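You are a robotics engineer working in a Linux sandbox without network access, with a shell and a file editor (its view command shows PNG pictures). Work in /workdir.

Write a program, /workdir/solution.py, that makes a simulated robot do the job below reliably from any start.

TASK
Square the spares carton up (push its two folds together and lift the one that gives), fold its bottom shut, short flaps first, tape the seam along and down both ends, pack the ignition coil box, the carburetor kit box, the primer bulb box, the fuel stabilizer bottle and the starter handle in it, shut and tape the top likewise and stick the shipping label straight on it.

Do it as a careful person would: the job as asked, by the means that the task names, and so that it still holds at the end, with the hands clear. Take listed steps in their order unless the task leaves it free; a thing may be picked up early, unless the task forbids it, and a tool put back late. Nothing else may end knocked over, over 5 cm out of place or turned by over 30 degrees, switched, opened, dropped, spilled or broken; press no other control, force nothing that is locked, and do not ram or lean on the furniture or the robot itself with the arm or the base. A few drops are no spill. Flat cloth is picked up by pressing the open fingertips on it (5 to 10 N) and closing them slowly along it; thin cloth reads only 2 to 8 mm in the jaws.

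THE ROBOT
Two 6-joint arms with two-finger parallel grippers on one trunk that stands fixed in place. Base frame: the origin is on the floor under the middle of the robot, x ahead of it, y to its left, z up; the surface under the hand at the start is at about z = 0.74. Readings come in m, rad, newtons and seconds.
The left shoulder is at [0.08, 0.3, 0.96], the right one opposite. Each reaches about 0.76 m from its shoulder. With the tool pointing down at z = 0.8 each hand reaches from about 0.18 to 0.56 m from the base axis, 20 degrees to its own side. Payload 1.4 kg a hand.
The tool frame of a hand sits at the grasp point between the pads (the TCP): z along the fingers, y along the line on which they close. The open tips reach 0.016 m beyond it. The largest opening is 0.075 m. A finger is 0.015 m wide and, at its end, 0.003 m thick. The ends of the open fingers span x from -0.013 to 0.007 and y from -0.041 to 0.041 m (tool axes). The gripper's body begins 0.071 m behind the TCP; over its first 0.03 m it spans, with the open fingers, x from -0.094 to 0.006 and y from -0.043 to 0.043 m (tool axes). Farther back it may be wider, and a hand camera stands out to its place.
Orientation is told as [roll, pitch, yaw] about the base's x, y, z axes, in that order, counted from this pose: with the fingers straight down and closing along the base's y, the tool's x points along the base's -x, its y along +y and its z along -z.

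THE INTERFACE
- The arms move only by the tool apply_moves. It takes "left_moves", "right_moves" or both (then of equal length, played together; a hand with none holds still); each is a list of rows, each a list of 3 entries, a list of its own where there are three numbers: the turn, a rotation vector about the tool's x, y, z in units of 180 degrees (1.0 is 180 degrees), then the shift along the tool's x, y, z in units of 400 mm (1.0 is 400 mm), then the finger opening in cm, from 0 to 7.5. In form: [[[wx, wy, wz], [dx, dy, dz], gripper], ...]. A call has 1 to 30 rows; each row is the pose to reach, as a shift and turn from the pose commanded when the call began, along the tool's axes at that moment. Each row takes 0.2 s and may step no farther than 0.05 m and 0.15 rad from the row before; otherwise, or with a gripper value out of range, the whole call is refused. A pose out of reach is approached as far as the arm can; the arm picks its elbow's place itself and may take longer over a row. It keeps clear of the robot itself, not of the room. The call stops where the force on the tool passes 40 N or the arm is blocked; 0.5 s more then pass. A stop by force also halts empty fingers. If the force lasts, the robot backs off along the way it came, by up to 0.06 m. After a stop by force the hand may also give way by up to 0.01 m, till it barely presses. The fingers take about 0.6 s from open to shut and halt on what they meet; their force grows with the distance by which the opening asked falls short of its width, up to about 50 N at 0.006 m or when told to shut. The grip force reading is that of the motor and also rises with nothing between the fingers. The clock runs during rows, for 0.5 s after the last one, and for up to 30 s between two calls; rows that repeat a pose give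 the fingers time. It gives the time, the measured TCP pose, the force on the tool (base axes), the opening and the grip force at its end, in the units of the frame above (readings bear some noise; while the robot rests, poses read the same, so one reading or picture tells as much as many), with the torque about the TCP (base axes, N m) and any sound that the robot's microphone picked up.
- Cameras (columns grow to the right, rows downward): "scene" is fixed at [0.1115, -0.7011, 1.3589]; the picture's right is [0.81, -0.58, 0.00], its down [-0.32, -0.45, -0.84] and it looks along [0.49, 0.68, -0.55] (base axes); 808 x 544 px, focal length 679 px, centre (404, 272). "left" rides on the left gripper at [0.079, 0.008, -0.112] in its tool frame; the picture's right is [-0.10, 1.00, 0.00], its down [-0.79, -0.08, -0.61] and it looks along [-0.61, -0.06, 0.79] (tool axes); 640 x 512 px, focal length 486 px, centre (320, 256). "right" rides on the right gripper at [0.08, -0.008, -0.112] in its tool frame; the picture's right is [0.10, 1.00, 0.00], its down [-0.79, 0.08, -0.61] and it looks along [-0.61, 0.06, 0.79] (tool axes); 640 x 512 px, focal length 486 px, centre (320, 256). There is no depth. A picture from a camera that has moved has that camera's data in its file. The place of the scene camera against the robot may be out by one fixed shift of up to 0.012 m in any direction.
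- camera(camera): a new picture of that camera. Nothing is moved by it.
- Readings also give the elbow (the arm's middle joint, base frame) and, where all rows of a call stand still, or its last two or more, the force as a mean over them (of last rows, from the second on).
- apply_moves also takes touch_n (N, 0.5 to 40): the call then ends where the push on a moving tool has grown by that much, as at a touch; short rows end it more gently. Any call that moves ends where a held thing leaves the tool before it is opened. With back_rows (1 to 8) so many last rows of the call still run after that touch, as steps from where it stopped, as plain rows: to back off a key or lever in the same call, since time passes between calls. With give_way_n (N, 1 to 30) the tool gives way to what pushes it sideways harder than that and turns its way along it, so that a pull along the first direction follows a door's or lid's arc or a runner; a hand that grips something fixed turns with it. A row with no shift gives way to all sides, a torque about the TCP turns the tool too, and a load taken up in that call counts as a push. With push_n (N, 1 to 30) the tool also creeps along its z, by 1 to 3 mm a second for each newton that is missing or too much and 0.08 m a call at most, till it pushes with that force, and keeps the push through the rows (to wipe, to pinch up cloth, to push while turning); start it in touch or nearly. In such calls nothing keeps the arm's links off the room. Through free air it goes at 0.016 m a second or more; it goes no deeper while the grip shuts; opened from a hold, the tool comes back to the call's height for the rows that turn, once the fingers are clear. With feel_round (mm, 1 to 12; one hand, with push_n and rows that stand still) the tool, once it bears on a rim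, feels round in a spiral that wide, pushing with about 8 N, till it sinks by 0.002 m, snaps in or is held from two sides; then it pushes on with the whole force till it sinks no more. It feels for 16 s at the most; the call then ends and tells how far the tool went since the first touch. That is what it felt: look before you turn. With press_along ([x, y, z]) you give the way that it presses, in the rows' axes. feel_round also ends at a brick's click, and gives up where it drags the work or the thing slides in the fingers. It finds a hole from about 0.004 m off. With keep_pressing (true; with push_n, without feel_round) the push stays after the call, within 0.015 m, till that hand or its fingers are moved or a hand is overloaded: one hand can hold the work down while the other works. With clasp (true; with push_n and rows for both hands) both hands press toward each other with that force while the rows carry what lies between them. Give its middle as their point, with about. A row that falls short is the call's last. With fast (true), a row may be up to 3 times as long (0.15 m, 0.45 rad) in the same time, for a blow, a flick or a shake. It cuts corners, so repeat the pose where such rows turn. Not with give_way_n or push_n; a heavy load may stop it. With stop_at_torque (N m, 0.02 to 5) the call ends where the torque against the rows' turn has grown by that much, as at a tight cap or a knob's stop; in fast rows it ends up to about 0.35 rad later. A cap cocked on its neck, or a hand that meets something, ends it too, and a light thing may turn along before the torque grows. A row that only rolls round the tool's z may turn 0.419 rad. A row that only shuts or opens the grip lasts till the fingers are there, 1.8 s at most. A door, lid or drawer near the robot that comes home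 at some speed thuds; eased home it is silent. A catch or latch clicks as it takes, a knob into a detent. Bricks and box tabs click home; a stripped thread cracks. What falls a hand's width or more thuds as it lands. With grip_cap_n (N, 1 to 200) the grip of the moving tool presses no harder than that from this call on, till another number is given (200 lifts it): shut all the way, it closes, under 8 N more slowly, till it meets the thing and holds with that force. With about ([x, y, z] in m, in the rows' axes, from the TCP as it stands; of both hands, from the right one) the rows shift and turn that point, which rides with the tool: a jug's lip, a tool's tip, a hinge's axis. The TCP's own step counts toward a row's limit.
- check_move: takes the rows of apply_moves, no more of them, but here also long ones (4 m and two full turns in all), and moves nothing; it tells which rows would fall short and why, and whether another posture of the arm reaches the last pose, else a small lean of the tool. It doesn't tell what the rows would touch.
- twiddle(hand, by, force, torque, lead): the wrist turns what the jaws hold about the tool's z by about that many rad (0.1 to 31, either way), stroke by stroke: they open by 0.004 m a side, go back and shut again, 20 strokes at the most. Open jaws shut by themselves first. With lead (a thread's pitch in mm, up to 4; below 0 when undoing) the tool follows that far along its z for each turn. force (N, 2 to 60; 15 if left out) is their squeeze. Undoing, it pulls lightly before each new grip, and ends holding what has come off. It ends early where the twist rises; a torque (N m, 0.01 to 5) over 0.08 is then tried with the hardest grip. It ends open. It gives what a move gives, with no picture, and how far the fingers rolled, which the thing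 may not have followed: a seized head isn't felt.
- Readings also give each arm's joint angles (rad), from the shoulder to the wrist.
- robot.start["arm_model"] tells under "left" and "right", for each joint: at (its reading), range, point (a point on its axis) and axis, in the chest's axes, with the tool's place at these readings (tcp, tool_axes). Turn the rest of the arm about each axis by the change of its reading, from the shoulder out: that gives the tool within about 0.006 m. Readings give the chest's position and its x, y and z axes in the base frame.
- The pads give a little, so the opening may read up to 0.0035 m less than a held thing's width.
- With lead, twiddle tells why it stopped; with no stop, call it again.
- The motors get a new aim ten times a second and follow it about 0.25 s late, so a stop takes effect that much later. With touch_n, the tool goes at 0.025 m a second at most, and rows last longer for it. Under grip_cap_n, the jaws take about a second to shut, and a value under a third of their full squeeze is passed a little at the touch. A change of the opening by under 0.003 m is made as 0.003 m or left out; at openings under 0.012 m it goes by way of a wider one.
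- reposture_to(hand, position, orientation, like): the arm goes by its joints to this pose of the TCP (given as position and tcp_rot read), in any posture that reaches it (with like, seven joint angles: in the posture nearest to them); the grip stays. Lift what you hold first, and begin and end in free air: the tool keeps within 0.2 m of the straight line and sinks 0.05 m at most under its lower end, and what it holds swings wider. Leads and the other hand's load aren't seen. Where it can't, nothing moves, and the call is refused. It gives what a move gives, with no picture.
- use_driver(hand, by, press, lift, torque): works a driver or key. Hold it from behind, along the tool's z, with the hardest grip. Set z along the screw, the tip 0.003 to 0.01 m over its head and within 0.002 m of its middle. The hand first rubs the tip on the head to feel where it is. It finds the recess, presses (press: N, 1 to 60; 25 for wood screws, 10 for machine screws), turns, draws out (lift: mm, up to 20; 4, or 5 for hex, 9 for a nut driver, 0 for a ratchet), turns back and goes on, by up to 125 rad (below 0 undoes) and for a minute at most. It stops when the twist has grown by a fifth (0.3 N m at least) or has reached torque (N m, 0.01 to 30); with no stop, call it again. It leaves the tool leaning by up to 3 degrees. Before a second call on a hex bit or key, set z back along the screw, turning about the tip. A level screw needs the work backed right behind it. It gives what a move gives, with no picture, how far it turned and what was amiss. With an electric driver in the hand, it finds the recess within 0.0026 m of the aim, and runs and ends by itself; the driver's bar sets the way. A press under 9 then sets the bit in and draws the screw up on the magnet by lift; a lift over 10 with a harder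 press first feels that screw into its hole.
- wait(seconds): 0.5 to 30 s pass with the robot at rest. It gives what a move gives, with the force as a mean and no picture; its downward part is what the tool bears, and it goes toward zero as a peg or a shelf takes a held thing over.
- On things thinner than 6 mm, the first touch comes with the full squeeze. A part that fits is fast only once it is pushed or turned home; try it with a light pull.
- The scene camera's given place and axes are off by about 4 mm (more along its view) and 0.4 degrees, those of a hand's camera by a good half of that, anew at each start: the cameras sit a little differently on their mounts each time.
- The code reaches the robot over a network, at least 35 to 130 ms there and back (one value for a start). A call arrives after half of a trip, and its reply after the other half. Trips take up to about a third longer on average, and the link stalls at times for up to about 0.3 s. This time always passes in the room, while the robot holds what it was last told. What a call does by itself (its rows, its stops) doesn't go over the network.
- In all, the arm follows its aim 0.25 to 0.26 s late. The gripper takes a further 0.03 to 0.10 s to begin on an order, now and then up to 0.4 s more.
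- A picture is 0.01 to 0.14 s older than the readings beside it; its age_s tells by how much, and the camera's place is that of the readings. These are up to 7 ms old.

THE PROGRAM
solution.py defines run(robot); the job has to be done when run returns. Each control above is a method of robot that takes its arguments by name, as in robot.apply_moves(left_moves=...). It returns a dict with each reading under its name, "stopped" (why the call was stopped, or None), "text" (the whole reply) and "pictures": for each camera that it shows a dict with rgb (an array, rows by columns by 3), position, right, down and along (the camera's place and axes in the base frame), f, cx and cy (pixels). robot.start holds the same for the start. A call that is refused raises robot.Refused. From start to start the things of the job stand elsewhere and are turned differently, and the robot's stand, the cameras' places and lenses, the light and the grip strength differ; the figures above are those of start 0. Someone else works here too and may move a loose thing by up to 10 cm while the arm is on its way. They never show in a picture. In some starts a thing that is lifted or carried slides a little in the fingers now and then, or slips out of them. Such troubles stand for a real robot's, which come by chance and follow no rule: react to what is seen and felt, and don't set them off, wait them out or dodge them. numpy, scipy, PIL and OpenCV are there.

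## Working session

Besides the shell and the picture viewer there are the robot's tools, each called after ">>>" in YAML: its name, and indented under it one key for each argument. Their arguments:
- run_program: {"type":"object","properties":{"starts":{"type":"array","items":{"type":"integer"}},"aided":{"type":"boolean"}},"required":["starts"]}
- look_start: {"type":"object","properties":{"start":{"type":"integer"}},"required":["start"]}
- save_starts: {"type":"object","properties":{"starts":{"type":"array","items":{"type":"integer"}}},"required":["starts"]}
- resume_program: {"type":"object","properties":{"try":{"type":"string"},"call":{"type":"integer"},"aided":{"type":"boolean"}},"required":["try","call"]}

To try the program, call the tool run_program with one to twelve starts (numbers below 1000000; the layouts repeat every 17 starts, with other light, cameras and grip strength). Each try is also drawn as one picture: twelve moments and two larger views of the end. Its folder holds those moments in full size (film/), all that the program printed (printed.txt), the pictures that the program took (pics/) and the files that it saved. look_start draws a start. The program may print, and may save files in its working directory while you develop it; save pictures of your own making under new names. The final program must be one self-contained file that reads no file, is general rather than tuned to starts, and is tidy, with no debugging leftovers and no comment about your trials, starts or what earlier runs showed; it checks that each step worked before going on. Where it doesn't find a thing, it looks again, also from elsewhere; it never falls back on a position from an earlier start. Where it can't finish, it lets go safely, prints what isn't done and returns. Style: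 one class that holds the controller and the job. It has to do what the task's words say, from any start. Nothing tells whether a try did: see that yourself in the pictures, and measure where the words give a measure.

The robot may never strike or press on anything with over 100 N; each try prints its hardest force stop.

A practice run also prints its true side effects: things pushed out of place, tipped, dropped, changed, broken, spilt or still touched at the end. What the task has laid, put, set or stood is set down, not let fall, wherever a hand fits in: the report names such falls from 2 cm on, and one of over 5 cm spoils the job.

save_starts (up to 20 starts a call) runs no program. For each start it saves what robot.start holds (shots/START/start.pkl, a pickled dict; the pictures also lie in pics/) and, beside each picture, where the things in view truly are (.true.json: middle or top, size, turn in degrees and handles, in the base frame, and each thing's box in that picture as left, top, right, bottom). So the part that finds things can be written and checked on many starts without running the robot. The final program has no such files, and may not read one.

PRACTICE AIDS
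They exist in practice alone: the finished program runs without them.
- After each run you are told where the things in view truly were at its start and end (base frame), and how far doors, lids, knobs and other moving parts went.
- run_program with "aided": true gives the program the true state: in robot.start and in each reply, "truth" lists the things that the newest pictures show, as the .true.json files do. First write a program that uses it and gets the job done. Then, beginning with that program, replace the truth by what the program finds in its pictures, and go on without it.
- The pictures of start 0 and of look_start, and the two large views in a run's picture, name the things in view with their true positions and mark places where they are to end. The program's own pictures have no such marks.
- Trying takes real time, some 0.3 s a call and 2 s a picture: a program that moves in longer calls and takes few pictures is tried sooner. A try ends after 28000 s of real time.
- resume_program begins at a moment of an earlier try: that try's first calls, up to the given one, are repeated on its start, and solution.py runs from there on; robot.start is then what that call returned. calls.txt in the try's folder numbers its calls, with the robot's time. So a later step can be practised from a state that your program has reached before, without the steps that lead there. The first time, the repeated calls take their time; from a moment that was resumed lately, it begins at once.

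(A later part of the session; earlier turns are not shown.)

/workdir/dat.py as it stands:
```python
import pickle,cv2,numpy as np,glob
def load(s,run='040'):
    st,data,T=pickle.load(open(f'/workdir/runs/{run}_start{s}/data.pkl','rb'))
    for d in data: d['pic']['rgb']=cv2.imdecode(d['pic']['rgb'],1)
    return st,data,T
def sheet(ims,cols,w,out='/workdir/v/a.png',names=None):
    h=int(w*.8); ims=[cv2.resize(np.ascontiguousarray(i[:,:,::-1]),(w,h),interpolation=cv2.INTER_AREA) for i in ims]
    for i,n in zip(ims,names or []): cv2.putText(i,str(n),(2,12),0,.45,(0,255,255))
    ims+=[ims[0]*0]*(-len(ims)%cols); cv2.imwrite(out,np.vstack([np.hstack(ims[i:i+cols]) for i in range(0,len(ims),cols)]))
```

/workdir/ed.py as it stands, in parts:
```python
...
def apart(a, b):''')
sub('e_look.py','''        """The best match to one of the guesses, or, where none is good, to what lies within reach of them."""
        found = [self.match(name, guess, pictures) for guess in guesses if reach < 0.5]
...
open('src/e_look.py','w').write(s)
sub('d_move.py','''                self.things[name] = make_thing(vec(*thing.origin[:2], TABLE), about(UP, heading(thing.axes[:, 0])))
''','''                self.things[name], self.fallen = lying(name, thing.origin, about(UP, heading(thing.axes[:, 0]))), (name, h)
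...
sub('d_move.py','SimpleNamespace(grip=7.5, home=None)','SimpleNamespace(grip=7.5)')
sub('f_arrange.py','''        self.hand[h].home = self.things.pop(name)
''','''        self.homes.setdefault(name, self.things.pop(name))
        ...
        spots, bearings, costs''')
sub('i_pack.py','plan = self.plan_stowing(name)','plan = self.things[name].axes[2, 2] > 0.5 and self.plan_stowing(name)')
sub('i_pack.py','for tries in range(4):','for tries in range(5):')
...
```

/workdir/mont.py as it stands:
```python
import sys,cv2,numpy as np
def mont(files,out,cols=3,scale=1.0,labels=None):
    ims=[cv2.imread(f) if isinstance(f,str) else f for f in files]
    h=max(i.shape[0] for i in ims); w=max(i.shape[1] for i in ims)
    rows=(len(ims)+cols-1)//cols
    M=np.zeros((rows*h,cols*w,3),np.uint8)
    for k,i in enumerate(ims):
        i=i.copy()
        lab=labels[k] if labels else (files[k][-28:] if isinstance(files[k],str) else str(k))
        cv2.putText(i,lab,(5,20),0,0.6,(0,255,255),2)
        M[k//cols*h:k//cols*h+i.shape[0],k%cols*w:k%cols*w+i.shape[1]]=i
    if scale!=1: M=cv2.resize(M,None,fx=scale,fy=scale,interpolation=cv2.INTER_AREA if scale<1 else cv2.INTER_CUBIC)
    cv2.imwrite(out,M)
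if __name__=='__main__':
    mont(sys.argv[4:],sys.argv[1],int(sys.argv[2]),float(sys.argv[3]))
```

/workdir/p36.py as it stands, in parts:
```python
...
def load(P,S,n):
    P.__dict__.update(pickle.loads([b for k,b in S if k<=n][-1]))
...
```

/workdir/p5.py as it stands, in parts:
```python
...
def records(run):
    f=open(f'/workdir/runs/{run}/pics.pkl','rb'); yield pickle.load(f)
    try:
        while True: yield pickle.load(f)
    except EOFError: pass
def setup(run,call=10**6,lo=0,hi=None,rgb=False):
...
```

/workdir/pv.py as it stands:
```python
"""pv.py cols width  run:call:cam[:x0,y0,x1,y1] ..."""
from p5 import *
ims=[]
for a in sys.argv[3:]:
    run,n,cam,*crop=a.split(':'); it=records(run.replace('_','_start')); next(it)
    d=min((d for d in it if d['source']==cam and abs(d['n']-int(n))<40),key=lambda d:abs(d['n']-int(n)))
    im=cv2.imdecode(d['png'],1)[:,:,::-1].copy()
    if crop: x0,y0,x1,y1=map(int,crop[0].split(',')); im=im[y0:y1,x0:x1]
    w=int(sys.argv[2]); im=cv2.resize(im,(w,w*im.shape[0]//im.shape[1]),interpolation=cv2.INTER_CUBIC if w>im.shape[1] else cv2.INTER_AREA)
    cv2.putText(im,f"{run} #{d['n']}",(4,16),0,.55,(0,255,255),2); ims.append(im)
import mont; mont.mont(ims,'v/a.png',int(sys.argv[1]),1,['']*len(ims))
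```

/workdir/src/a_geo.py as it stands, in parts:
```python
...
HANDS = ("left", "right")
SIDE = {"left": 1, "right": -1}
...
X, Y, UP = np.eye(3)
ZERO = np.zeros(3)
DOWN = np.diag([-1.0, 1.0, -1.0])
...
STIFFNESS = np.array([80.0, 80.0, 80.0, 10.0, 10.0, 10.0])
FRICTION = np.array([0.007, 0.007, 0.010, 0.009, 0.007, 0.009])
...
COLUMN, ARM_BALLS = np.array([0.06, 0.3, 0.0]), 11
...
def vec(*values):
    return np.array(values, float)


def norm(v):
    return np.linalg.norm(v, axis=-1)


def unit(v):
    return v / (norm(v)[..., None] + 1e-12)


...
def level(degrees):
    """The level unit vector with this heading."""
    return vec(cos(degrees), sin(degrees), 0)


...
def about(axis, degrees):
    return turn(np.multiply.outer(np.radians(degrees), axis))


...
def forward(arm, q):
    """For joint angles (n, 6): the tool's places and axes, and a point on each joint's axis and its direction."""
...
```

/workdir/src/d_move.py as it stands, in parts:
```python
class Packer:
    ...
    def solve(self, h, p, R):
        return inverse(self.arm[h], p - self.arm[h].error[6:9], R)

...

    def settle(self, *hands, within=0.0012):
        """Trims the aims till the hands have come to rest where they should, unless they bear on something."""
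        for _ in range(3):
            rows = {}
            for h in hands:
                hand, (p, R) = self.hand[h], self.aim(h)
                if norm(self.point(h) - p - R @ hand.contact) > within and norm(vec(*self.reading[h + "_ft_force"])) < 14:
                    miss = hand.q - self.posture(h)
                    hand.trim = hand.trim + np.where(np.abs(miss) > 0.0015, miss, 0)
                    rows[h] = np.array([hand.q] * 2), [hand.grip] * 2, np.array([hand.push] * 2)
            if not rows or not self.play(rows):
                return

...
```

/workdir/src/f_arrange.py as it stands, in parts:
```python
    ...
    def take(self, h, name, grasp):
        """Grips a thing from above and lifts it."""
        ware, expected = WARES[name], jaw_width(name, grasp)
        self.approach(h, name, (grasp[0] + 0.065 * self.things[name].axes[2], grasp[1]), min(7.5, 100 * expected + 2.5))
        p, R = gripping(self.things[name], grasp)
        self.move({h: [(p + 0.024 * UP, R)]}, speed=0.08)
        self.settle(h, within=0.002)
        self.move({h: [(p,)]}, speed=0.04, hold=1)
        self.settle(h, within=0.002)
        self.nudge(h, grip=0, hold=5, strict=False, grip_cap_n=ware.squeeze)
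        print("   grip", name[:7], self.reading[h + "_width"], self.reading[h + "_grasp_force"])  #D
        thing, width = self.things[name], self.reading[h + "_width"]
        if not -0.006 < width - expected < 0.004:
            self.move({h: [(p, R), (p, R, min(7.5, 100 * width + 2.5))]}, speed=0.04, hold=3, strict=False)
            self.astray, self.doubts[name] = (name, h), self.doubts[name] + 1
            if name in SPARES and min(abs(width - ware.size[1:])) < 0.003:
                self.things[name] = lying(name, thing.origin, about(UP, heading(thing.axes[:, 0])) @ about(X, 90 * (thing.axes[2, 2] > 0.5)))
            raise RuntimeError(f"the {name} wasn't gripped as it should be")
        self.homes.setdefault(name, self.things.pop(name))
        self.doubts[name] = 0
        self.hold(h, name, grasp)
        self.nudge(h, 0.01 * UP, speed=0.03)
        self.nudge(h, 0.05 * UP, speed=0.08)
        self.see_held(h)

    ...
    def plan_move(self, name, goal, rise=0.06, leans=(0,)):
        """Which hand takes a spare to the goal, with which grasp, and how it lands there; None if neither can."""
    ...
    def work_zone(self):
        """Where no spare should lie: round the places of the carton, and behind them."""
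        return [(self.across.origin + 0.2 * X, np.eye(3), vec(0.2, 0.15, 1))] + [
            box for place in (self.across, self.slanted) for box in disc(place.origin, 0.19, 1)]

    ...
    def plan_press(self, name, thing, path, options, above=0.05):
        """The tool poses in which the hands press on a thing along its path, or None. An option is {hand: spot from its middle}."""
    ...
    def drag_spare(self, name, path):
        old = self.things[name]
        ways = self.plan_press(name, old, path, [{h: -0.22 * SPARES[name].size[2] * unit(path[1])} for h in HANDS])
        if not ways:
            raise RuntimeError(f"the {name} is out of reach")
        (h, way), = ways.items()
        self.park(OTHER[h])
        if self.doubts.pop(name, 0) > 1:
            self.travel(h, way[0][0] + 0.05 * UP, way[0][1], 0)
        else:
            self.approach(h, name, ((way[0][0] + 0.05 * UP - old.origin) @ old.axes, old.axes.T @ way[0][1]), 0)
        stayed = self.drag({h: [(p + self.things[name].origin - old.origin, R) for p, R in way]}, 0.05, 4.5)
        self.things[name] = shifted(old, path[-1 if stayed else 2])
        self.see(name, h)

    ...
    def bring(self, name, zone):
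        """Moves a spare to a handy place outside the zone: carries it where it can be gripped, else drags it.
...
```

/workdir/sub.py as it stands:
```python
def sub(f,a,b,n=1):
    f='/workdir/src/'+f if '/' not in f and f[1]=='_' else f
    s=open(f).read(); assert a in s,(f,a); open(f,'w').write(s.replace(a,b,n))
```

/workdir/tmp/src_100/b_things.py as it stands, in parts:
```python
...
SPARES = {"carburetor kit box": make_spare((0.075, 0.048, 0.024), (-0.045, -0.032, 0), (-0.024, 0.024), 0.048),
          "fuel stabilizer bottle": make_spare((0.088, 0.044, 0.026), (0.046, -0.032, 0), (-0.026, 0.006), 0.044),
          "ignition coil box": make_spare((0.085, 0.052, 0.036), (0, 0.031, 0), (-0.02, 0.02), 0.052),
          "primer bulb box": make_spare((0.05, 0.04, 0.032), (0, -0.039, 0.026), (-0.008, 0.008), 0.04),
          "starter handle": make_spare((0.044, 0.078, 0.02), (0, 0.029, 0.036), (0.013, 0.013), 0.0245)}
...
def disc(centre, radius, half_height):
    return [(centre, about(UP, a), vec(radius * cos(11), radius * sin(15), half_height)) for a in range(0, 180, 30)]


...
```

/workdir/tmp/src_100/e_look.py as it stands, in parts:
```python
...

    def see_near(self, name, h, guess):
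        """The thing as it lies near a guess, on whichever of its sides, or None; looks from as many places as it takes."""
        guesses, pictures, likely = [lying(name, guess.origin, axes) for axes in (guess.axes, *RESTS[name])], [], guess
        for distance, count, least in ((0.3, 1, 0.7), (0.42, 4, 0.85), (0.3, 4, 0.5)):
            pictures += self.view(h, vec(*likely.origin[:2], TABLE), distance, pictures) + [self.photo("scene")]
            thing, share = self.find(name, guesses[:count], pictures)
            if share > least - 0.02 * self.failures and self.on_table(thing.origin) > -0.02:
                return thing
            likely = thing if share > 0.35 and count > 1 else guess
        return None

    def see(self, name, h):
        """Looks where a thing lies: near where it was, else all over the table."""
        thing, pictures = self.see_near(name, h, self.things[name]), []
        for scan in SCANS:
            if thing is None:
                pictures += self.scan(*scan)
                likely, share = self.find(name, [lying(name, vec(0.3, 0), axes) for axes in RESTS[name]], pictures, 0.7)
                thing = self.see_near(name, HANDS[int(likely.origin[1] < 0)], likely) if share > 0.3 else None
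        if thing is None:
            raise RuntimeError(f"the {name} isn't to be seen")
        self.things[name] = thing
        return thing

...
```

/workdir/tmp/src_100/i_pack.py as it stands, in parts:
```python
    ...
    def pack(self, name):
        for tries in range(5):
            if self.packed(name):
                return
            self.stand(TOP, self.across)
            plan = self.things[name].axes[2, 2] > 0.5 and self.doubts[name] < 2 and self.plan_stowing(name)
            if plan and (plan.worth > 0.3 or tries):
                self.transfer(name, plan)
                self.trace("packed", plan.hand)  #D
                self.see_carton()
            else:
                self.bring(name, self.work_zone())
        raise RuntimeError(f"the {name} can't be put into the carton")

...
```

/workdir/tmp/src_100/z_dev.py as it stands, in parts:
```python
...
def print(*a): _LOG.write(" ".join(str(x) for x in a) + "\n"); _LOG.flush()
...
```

```bash
cd /workdir; for s in 70 74 77 75; do echo == $s; grep -A14 "INJECT" runs/100_start$s/log.txt | grep -v "^  #\|^    at\|sweep\|STOP\|move plan\|^==\|TEXT" | cut -c1-170 | head -24; done
```

```text
== 70
INJECT ignition coil box 12 18 [0.393 0.129 0.948]
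Trouble: the ignition coil box has slipped out of the left hand
   find carton #625 -9 3 -0 mm 0.4 deg sk 87/87 0.87 278
   find ignitio #628 10 33 mm 87.1 deg 0.27 25 | 16 56 mm -10.4 deg 0.27 19
   find ignitio #632 35 61 mm -11.5 deg 0.43 26 | 23 42 mm 77.6 deg 0.42 31
   find ignitio #635 -4 22 mm 71.0 deg 0.50 27 | 14 65 mm -11.6 deg 0.43 30
MARK packing the ignition coil box call 635 t 1077.6 cpu 99
   approach primer  -12 0 mm 3.8 deg -> -17 1 mm 0.1 deg dz 2 0.98 62 [np.float64(0.47), np.float64(0.98)]
   grip primer  0.0391 12.5
   held primer  #645 [ 0.002  -0.0024 -0.5184] 1.0
   held primer  #647 [ 0.0017 -0.0023  0.2983] 0.27
--
INJECT starter handle 10 26 [0.321 0.138 1.13 ]
Trouble: the starter handle has slipped out of the left hand
   find carton #694 -7 5 -0 mm 0.1 deg sk 87/87 0.89 322
   find starter #694 120 390 mm -154.4 deg 0.00 40 | 112 192 mm -134.4 deg 0.00 30
   find starter #697 120 390 mm -154.4 deg 0.00 31 | 112 390 mm -124.4 deg 0.00 32
   find starter #701 120 390 mm -154.4 deg 0.00 53 | 120 390 mm -135.0 deg 0.00 49
   find starter #704 120 390 mm -154.4 deg 0.00 78 | 120 390 mm -135.0 deg 0.00 75
   find starter #731 -7 6 mm -0.2 deg 0.80 101 | -7 6 mm -0.8 deg 0.80 100
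   find starter #734 -7 9 mm -1.1 deg 0.91 32 | -9 -13 mm 79.1 deg 0.51 43
   drag plan starter [-0.0434 -0.1168  0.    ] [-0.0133 -0.2585  0.    ] 6.22
   press starter None -inf
Trouble: the starter handle is out of reach
== 74
INJECT primer bulb box 19 25 [0.428 0.074 0.971]
Trouble: the primer bulb box has slipped out of the left hand
   find carton #546 -9 -1 -0 mm -0.1 deg sk 87/88 0.67 299 | -9 -1 -0 mm -0.1 deg sk 87/88 0.67 299
   find primer  #549 -55 -120 mm 3.0 deg 0.23 22 | -55 -117 mm 3.4 deg 0.23 21
   find primer  #552 -55 -117 mm 2.8 deg 0.47 30 | -60 -114 mm -88.0 deg 0.45 31
   find primer  #556 54 -115 mm -5.3 deg 0.60 18 | 53 -134 mm 1.1 deg 0.60 21
MARK packing the primer bulb box call 556 t 962.7 cpu 103
   approach starter -4 -5 mm -2.0 deg -> -3 -6 mm 1.8 deg dz -1 0.96 51 [np.float64(0.5), np.float64(0.82)]
   grip starter 0.0251 10.5
   held starter #568 [ 0.0011 -0.0002  2.3369] 0.77
INJECT starter handle 13 30 [0.34  0.404 1.343]
Trouble: the starter handle has slipped out of the left hand
   find carton #578 -8 -2 -0 mm -0.4 deg sk 87/88 0.89 296
   find starter #581 -340 -861 mm 125.3 deg 0.00 32 | -333 -877 mm 145.3 deg 0.00 23
   find starter #585 -532 -860 mm 34.3 deg 0.09 35 | -523 -901 mm 44.6 deg 0.08 37
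   find starter #588 -209 -732 mm -112.4 deg 0.09 47 | -530 -894 mm 104.7 deg 0.06 52
   find starter #617 -437 -1520 mm 73.4 deg 0.47 29 | -302 -1864 mm 37.5 deg 0.40 52
   find starter #620 -449 -1529 mm 70.8 deg 0.37 13 | -415 -1518 mm -106.1 deg 0.20 10
   find starter #624 -434 -1517 mm 74.2 deg 0.47 30 | -416 -1528 mm -146.5 deg 0.40 24
   find starter #627 -344 -1596 mm 34.8 deg 0.64 47 | -278 -1623 mm 119.5 deg 0.59 37
   drag plan starter [-0.0363 -0.1033  0.    ] [ 0.0006 -0.1522  0.    ] 2.8
   press starter None -inf
== 77
INJECT fuel stabilizer bottle 25 30 [0.408 0.063 0.977]
Trouble: the fuel stabilizer bottle has slipped out of the left hand
   find carton #509 -4 -1 -0 mm -0.5 deg sk 88/88 0.90 290
   find fuel st #512 -19 -98 mm -175.1 deg 0.06 48 | -17 -117 mm 3.6 deg 0.06 48
   find fuel st #515 -55 69 mm -173.4 deg 0.25 79 | -53 140 mm 84.4 deg 0.24 91
   find fuel st #518 -55 61 mm -170.4 deg 0.17 172 | -81 122 mm 5.2 deg 0.14 187
   find fuel st #545 567 -189 mm -93.3 deg 0.34 53 | 535 -192 mm 85.9 deg 0.33 36
   find fuel st #548 563 -167 mm 175.6 deg 0.42 72 | 560 -169 mm -3.6 deg 0.33 55
   find fuel st #552 361 -253 mm 167.7 deg 0.42 36 | 512 -187 mm -94.8 deg 0.31 157
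   find fuel st #555 378 -268 mm 97.5 deg 0.45 31 | 364 -255 mm 154.4 deg 0.38 39
   find fuel st #581 498 -190 mm -92.2 deg 0.38 48 | 553 -189 mm -93.4 deg 0.35 55
   find fuel st #584 522 -217 mm 84.8 deg 0.32 69 | 568 -217 mm 96.1 deg 0.26 82
   find fuel st #588 450 -174 mm 177.1 deg 0.51 61 | 473 -195 mm 86.8 deg 0.40 77
== 75
INJECT carburetor kit box 10 31 [0.501 0.275 0.912]
Trouble: the carburetor kit box has slipped out of the left hand
   find carton #451 -7 1 -0 mm -0.2 deg sk 89/89 0.87 333
   find carbure #451 2 10 mm -89.7 deg 0.30 16 | 2 9 mm 88.4 deg 0.27 16
   find carbure #454 20 -18 mm 0.4 deg 0.53 28 | 21 -19 mm -1.4 deg 0.47 27
   find carbure #457 38 -12 mm -4.9 deg 0.53 62 | 37 -12 mm -3.8 deg 0.52 63
   find carbure #460 23 -23 mm -0.9 deg 0.41 87 | 11 -1 mm -6.5 deg 0.41 85
   find carbure #487 9 -7 mm 0.3 deg 0.48 52 | -1 0 mm 1.8 deg 0.46 59
   find carbure #490 24 -3 mm 1.0 deg 0.50 28 | 24 -3 mm 0.9 deg 0.50 28
   find carbure #494 31 -10 mm -11.8 deg 0.44 52 | 13 1 mm -51.5 deg 0.43 49
   find carbure #497 40 -57 mm -88.8 deg 0.51 90 | 40 -56 mm -89.5 deg 0.48 88
--
INJECT starter handle 13 26 [0.502 0.114 1.233]
Trouble: the starter handle has slipped out of the left hand
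   find carton #835 -7 2 -0 mm -0.4 deg sk 90/89 0.81 286
   find starter #838 179 -119 mm 98.1 deg 0.00 21 | 203 -111 mm 168.1 deg 0.00 26
   find starter #841 -5 -2 mm -179.3 deg 1.00 30 | -5 -2 mm -179.9 deg 1.00 30
   approach starter -5 -2 mm -179.3 deg -> -5 1 mm -180.0 deg dz 1 0.97 68 [np.float64(0.3), np.float64(0.68)]
   grip starter 0.0236 13.5
   held starter #853 [-0.0005  0.0009 -1.4667] 0.9
   held starter #855 [ 0.0012  0.0007 -0.7137] 0.91
--
INJECT tape gun 11 31 [ 0.402 -0.094  1.198]
Trouble: the tape gun has slipped out of the right hand
```

```bash
cd /workdir && cat > p50.py <<'E'
from p5 import *
P,_=setup('100_start70',734,lo=10**6); name='starter handle'; t=P.things[name]; print(t.origin,t.axes[:,0],P.things['tape gun'].origin,P.doubts)
for h in HANDS: P.hand[h].q=P.solve(h,COLUMN * vec(1, SIDE[h], 1) + 0.25 * level(35*SIDE[h]) + 1.05 * UP, about(UP, 35*SIDE[h]) @ about(Y, -25) @ DOWN)[0][0]
for b in (0,45,90,-45,-90):
  for d in (0.001,0.06):
    path=np.linspace(0,1,13)[:,None]*d*level(b)
    print(b,d,end=' '); P.plan_press(name,t,path,[{h:ZERO} for h in HANDS])
print(P.plan_move(name,t))
E
python3 p50.py; sed -n 22,60p src/a_geo.py | grep -n "COLUMN\|TIP" ; grep -n "def tool_turns" -A10 src/a_geo.py
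```

```text
[0.3336 0.1169 0.74  ] [ 0.9434 -0.3316  0.    ] [ 0.2984 -0.4224  0.7439] Counter({'carburetor kit box': 0, 'ignition coil box': 0, 'fuel stabilizer bottle': 0, 'tape gun': 0, 'primer bulb box': 0, 'starter handle': 0})
9:TIP = np.array([-0.003, 0.0, 0.016])
10:COLUMN, ARM_BALLS = np.array([0.06, 0.3, 0.0]), 11
204:def tool_turns(step=10, rolls=24):
205-    """Tool orientations spread evenly over all that point down or about level."""
206-    count = int(41253 / step ** 2)
207-    height = 1 - 2 * (np.arange(count) + 0.5) / count
208-    aims = [frame(level(137.508 * i) * np.sqrt(1 - h * h) + h * UP, X + 0.01 * Y) for i, h in enumerate(height) if h < 0.1]
209-    return (np.array(aims)[:, None] @ turn(np.outer(np.arange(rolls) * 2 * np.pi / rolls, UP))).reshape(-1, 3, 3)
210-
211-
212-def touching(point, normal, R):
213-    """The TCP's place at which the shut fingertips, turned as R (..., 3, 3), touch a face at this point."""
214-    reach = 0.004 * np.abs(normal @ R[..., 0].T) + 0.003 * np.abs(normal @ R[..., 1].T)Traceback (most recent call last):
  File "/workdir/p50.py", line 7, in <module>
    print(b,d,end=' '); P.plan_press(name,t,path,[{h:ZERO} for h in HANDS])
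    ~~~~~^^^^^^^^^^^^^
TypeError: print() got an unexpected keyword argument 'end'
```

```bash
cd /workdir && sed -i "s/,734,lo/,736,lo/; s/print(b,d,end=' '); //" p50.py && python3 p50.py 2>&1 | cut -c1-200
```

```text
[ 0.2072 -0.2643  0.74  ] [-0.6932  0.7207  0.    ] [ 0.2984 -0.4224  0.7439] Counter({'carburetor kit box': 0, 'ignition coil box': 0, 'fuel stabilizer bottle': 0, 'tape gun': 0, 'primer bulb box': 0
   press starter {'right': array([-0.4,  0. , -0.9])} 1.15
   press starter {'right': array([-0.3,  0.2, -0.9])} 1.14
   press starter {'right': array([-0.4,  0. , -0.9])} 1.17
   press starter {'right': array([-0.3, -0.1, -1. ])} 1.2
   press starter {'right': array([-0.2,  0.1, -1. ])} 1.17
   press starter {'right': array([-0.3, -0.1, -1. ])} 1.16
   press starter {'right': array([-0.4,  0. , -0.9])} 1.2
   press starter {'right': array([-0.4,  0. , -0.9])} 0.76
   press starter {'right': array([-0.4,  0. , -0.9])} 1.2
   press starter {'right': array([-0.2,  0.1, -1. ])} 0.64
None
```

```bash
cd /workdir && python3 - <<'E'
from sub import sub
sub('f_arrange.py','''        ways = self.plan_press(name, old, path, [{h: -0.22 * SPARES[name].size[2] * unit(path[1])} for h in HANDS])
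''','''        options = [{h: -0.22 * SPARES[name].size[2] * unit(path[1])} for h in HANDS]
        ways = self.plan_press(name, old, path, options) or self.plan_press(name, old, path[:7], options)
''')
sub('f_arrange.py','''path[-1 if stayed else 2])''','''path[len(way) - 1 if stayed else 2])''')
sub('i_pack.py','''self.bring(name, self.work_zone())''','''self.bring(name, self.work_zone()[:1] + disc(self.across.origin, 0.15, 1))''')
sub('e_look.py','''    def see_near(self, name, h, guess):''','''    def see_near(self, name, h, guess, enough=0.5):''')
sub('e_look.py','''(0.3, 4, 0.5)):''','''(0.3, 4, enough)):''')
sub('e_look.py','''int(likely.origin[1] < 0)], likely)''','''int(likely.origin[1] < 0)], likely, 0.7)''')
E
python3 pv.py 3 520 100_75:453:left 100_75:456:left 100_75:459:left; python3 - <<'E'
from p5 import *
for d in records('100_start75'):
    if isinstance(d,dict) and d.get('n') in (453,456,459,596) and 'truth' in d: print(d['n'],d['truth'].get('carburetor kit box'))
E
```

```text
453 {'name': 'carburetor kit box', 'centre': [0.535, 0.306, 0.788], 'size': [0.075, 0.048, 0.024], 'yaw': -149.0, 'tilt': 0, 'foot_top_z': [0.776, 0.8]}
456 {'name': 'carburetor kit box', 'centre': [0.535, 0.306, 0.788], 'size': [0.075, 0.048, 0.024], 'yaw': -149.0, 'tilt': 0, 'foot_top_z': [0.776, 0.8]}
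459 {'name': 'carburetor kit box', 'centre': [0.535, 0.306, 0.788], 'size': [0.075, 0.048, 0.024], 'yaw': -149.0, 'tilt': 0, 'foot_top_z': [0.776, 0.8]}
```

```bash
cd /workdir && grep -h -B3 -A1 "STOP" runs/100_start71/log.txt | grep -v TEXT | cut -c1-220 | head -20; for d in runs/100_start*; do grep -h STOP $d/log.txt | sed 's/.*STOP [0-9]* //; s/row [0-9]*/row/; s/[0-9][0-9.]*/N/g' | cut -c1-110; done | sort | uniq -c | sort -rn
```

```text
MARK packing the primer bulb box call 635 t 990.7 cpu 88
   move plan starter left 0.0 0.0 0.0 0.013 10.0 7.0 0.7
   approach starter -6 2 mm -2.2 deg -> -6 -1 mm 1.0 deg dz -2 1.0 48 [np.float64(0.36), np.float64(0.52)]
  STOP 646 ['stopped in row 1 (left hand): the force on the tool passed its limit at 40 N (the readings are from after the stop); the commanded pose is now the measured one']
   grip starter 0.0272 1.5
--
MARK taping the top call 1001 t 1575.8 cpu 152
   label plan 80 (np.int64(0), np.int64(28), np.int64(180), np.int64(28)) 1.29
   carry [0.39 0.  ] -100 [-0.  0.  1.] 0.71
  STOP 1003 ['stopped in row 12 (left hand): the force on the tool passed its limit at 40 N (the readings are from after the stop); the commanded pose is now the measured one']
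   find carton #1015 -27 5 -0 mm -15.3 deg sk 87/88 0.87 243 | -6 18 -0 mm 42.1 deg sk 87/88 0.21 196
      7 ['stopped in row (left hand): the arm was blocked (hand on something outside); the commanded pose is now the m
      2 ['stopped in row (left hand): the force on the tool passed its limit at N N (the readings are from after the s
      1 ['stopped in row (right hand): the held thing left the tool; the commanded pose is now the measured one']
      1 ['left hand out of reach, approached as far as the arm can: row (row N: joint N at its end (N is at the should
```

```bash
cd /workdir && cat > p51.py <<'E'
from p5 import *
def states(run):
    f=open(f'runs/{run}/states.pkl','rb')
    try:
        while True: yield pickle.load(f)
    except EOFError: pass
run,lo,hi,h=sys.argv[1],int(sys.argv[2]),int(sys.argv[3]),sys.argv[4]
for n,b in dict(states(run)).items():
    if lo<=n<=hi:
        d=pickle.loads(b); hand,arm=d['hand'][h],d['arm'][h]; p,R,Pj,A=forward(arm,hand.q)
        J=np.c_[np.cross(A[0],p[0]-Pj[0]),A[0]]; G=np.linalg.inv(J)[:3]
        print(n,(p[0]+arm.error[6:9]).round(4),R[0][:,2].round(2),'q',hand.q.round(2),'trim',np.degrees(hand.trim).round(1),'fric N %.0f'%norm(np.abs(G)@(FRICTION*STIFFNESS)),hand.grip)
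E
python3 p51.py 100_start71 638 648 left; grep -n "^6[34][0-9] " runs/100_start71/calls.txt | tail -12 | tr '\n' ' '; python3 pv.py 2 640 100_71:640:left 2>&1 | tail -1; grep -n "starter" runs/100_start71/log.txt | head -5 | cut -c1-200
```

```text
638 [0.2465 0.5429 0.826 ] [ 0.  0. -1.] q [-0.9   0.47  1.89  0.79  1.57 -0.01] trim [0. 0. 0. 0. 0. 0.] fric N 8 4.95
639 [0.2481 0.5395 0.7828] [ 0.  0. -1.] q [-0.9   0.56  1.95  0.63  1.57  0.05] trim [-0.2  0.5 -0.6 -0.1 -0.1 -0.2] fric N 8 4.95
640 [0.2481 0.5395 0.7828] [ 0.  0. -1.] q [-0.9   0.56  1.95  0.63  1.57  0.05] trim [-0.2  0.5 -1.1 -0.1 -0.1 -0.4] fric N 8 4.95
641 [0.2481 0.5395 0.7828] [ 0.  0. -1.] q [-0.9   0.56  1.95  0.63  1.57  0.05] trim [-0.2  0.4 -1.5  0.1 -0.1 -0.6] fric N 8 4.95
642 [0.2481 0.5395 0.7828] [ 0.  0. -1.] q [-0.9   0.56  1.95  0.63  1.57  0.05] trim [-0.2  0.4 -1.5  0.1 -0.1 -0.6] fric N 8 4.95
643 [0.2481 0.5395 0.7588] [ 0.  0. -1.] q [-0.9   0.62  1.97  0.55  1.57  0.05] trim [-0.2  2.  -0.2 -2.   0.  -0.6] fric N 8 4.95
644 [0.2481 0.5395 0.7588] [ 0.  0. -1.] q [-0.9   0.62  1.97  0.55  1.57  0.05] trim [-0.2  3.5  0.7 -3.6  0.1 -0.4] fric N 8 4.95
645 [0.2481 0.5395 0.7588] [ 0.  0. -1.] q [-0.9   0.62  1.97  0.55  1.57  0.05] trim [-0.2  3.5  0.7 -3.6  0.1 -0.4] fric N 8 4.95
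646 [0.245  0.5366 0.7639] [-0.01 -0.02 -1.  ] q [-0.9   0.61  1.96  0.59  1.57  0.04] trim [0. 0. 0. 0. 0. 0.] fric N 8 0
647 [0.245  0.5366 0.7739] [-0.01 -0.02 -1.  ] q [-0.9   0.58  1.96  0.62  1.57  0.04] trim [0. 0. 0. 0. 0. 0.] fric N 8 0
648 [0.245  0.5366 0.8239] [-0.01 -0.02 -1.  ] q [-0.9   0.47  1.9   0.79  1.57  0.04] trim [0. 0. 0. 0. 0. 0.] fric N 8 0
638:638 998.6 s camera 639:639 999.9 s apply_moves 640:640 1000.8 s apply_moves 641:641 1001.8 s apply_moves 642:642 1002.8 s apply_moves 643:643 1004.2 s apply_moves 644:644 1005.1 s apply_moves 645:645 1006.1 s apply_moves 646:646 1008.3 s apply_moves 647:647 1009.5 s apply_moves 648:648 1010.9 s apply_moves 649:649 1010.9 s camera 6:   find starter #47 -3 -4 mm -1.7 deg 0.84 181 | -3 -4 mm -1.1 deg 0.82 180
20:   astray ['fuel stabilizer bottle', 'starter handle']
21:   move plan starter left 0.0 0.0 10.0 0.013 0.0 0.0 1.27
22:   move plan starter left 0.0 180.0 10.0 0.013 0.0 0.0 1.27
23:   approach starter -6 -2 mm -0.3 deg -> -7 -2 mm -0.7 deg dz -2 0.95 42 [np.float64(0.31), np.float64(0.49)]
```

```bash
cd /workdir && python3 - <<'E'
from sub import sub
sub('d_move.py','''def settle(self, *hands, within=0.0012):''','''def settle(self, *hands, within=0.0012, rounds=3):''')
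sub('d_move.py','''        for _ in range(3):
            rows = {}''','''        for _ in range(rounds):
            rows = {}''')
sub('f_arrange.py','''speed=0.04, hold=1)
        self.settle(h, within=0.002)''','''speed=0.04, hold=1)
        self.settle(h, within=0.002, rounds=1)''')
E
./p16.sh 6 7 8 9 11 12 13 14 16 0; ./b2.sh e32.py; python3 -c "import solution"; rm -f log.txt; rm -rf tmp/src_101; cp -r src tmp/src_101
```

```text
6 t 899.0 cpu 39
8 t 910.7 cpu 38
11 t 897.8 cpu 33
13 t 902.4 cpu 37
16 t 861.4 cpu 28
7 t 909.7 cpu 37
9 t 911.0 cpu 36
12 t 905.5 cpu 39
14 t 979.5 cpu 36
0 t 912.8 cpu 35
```

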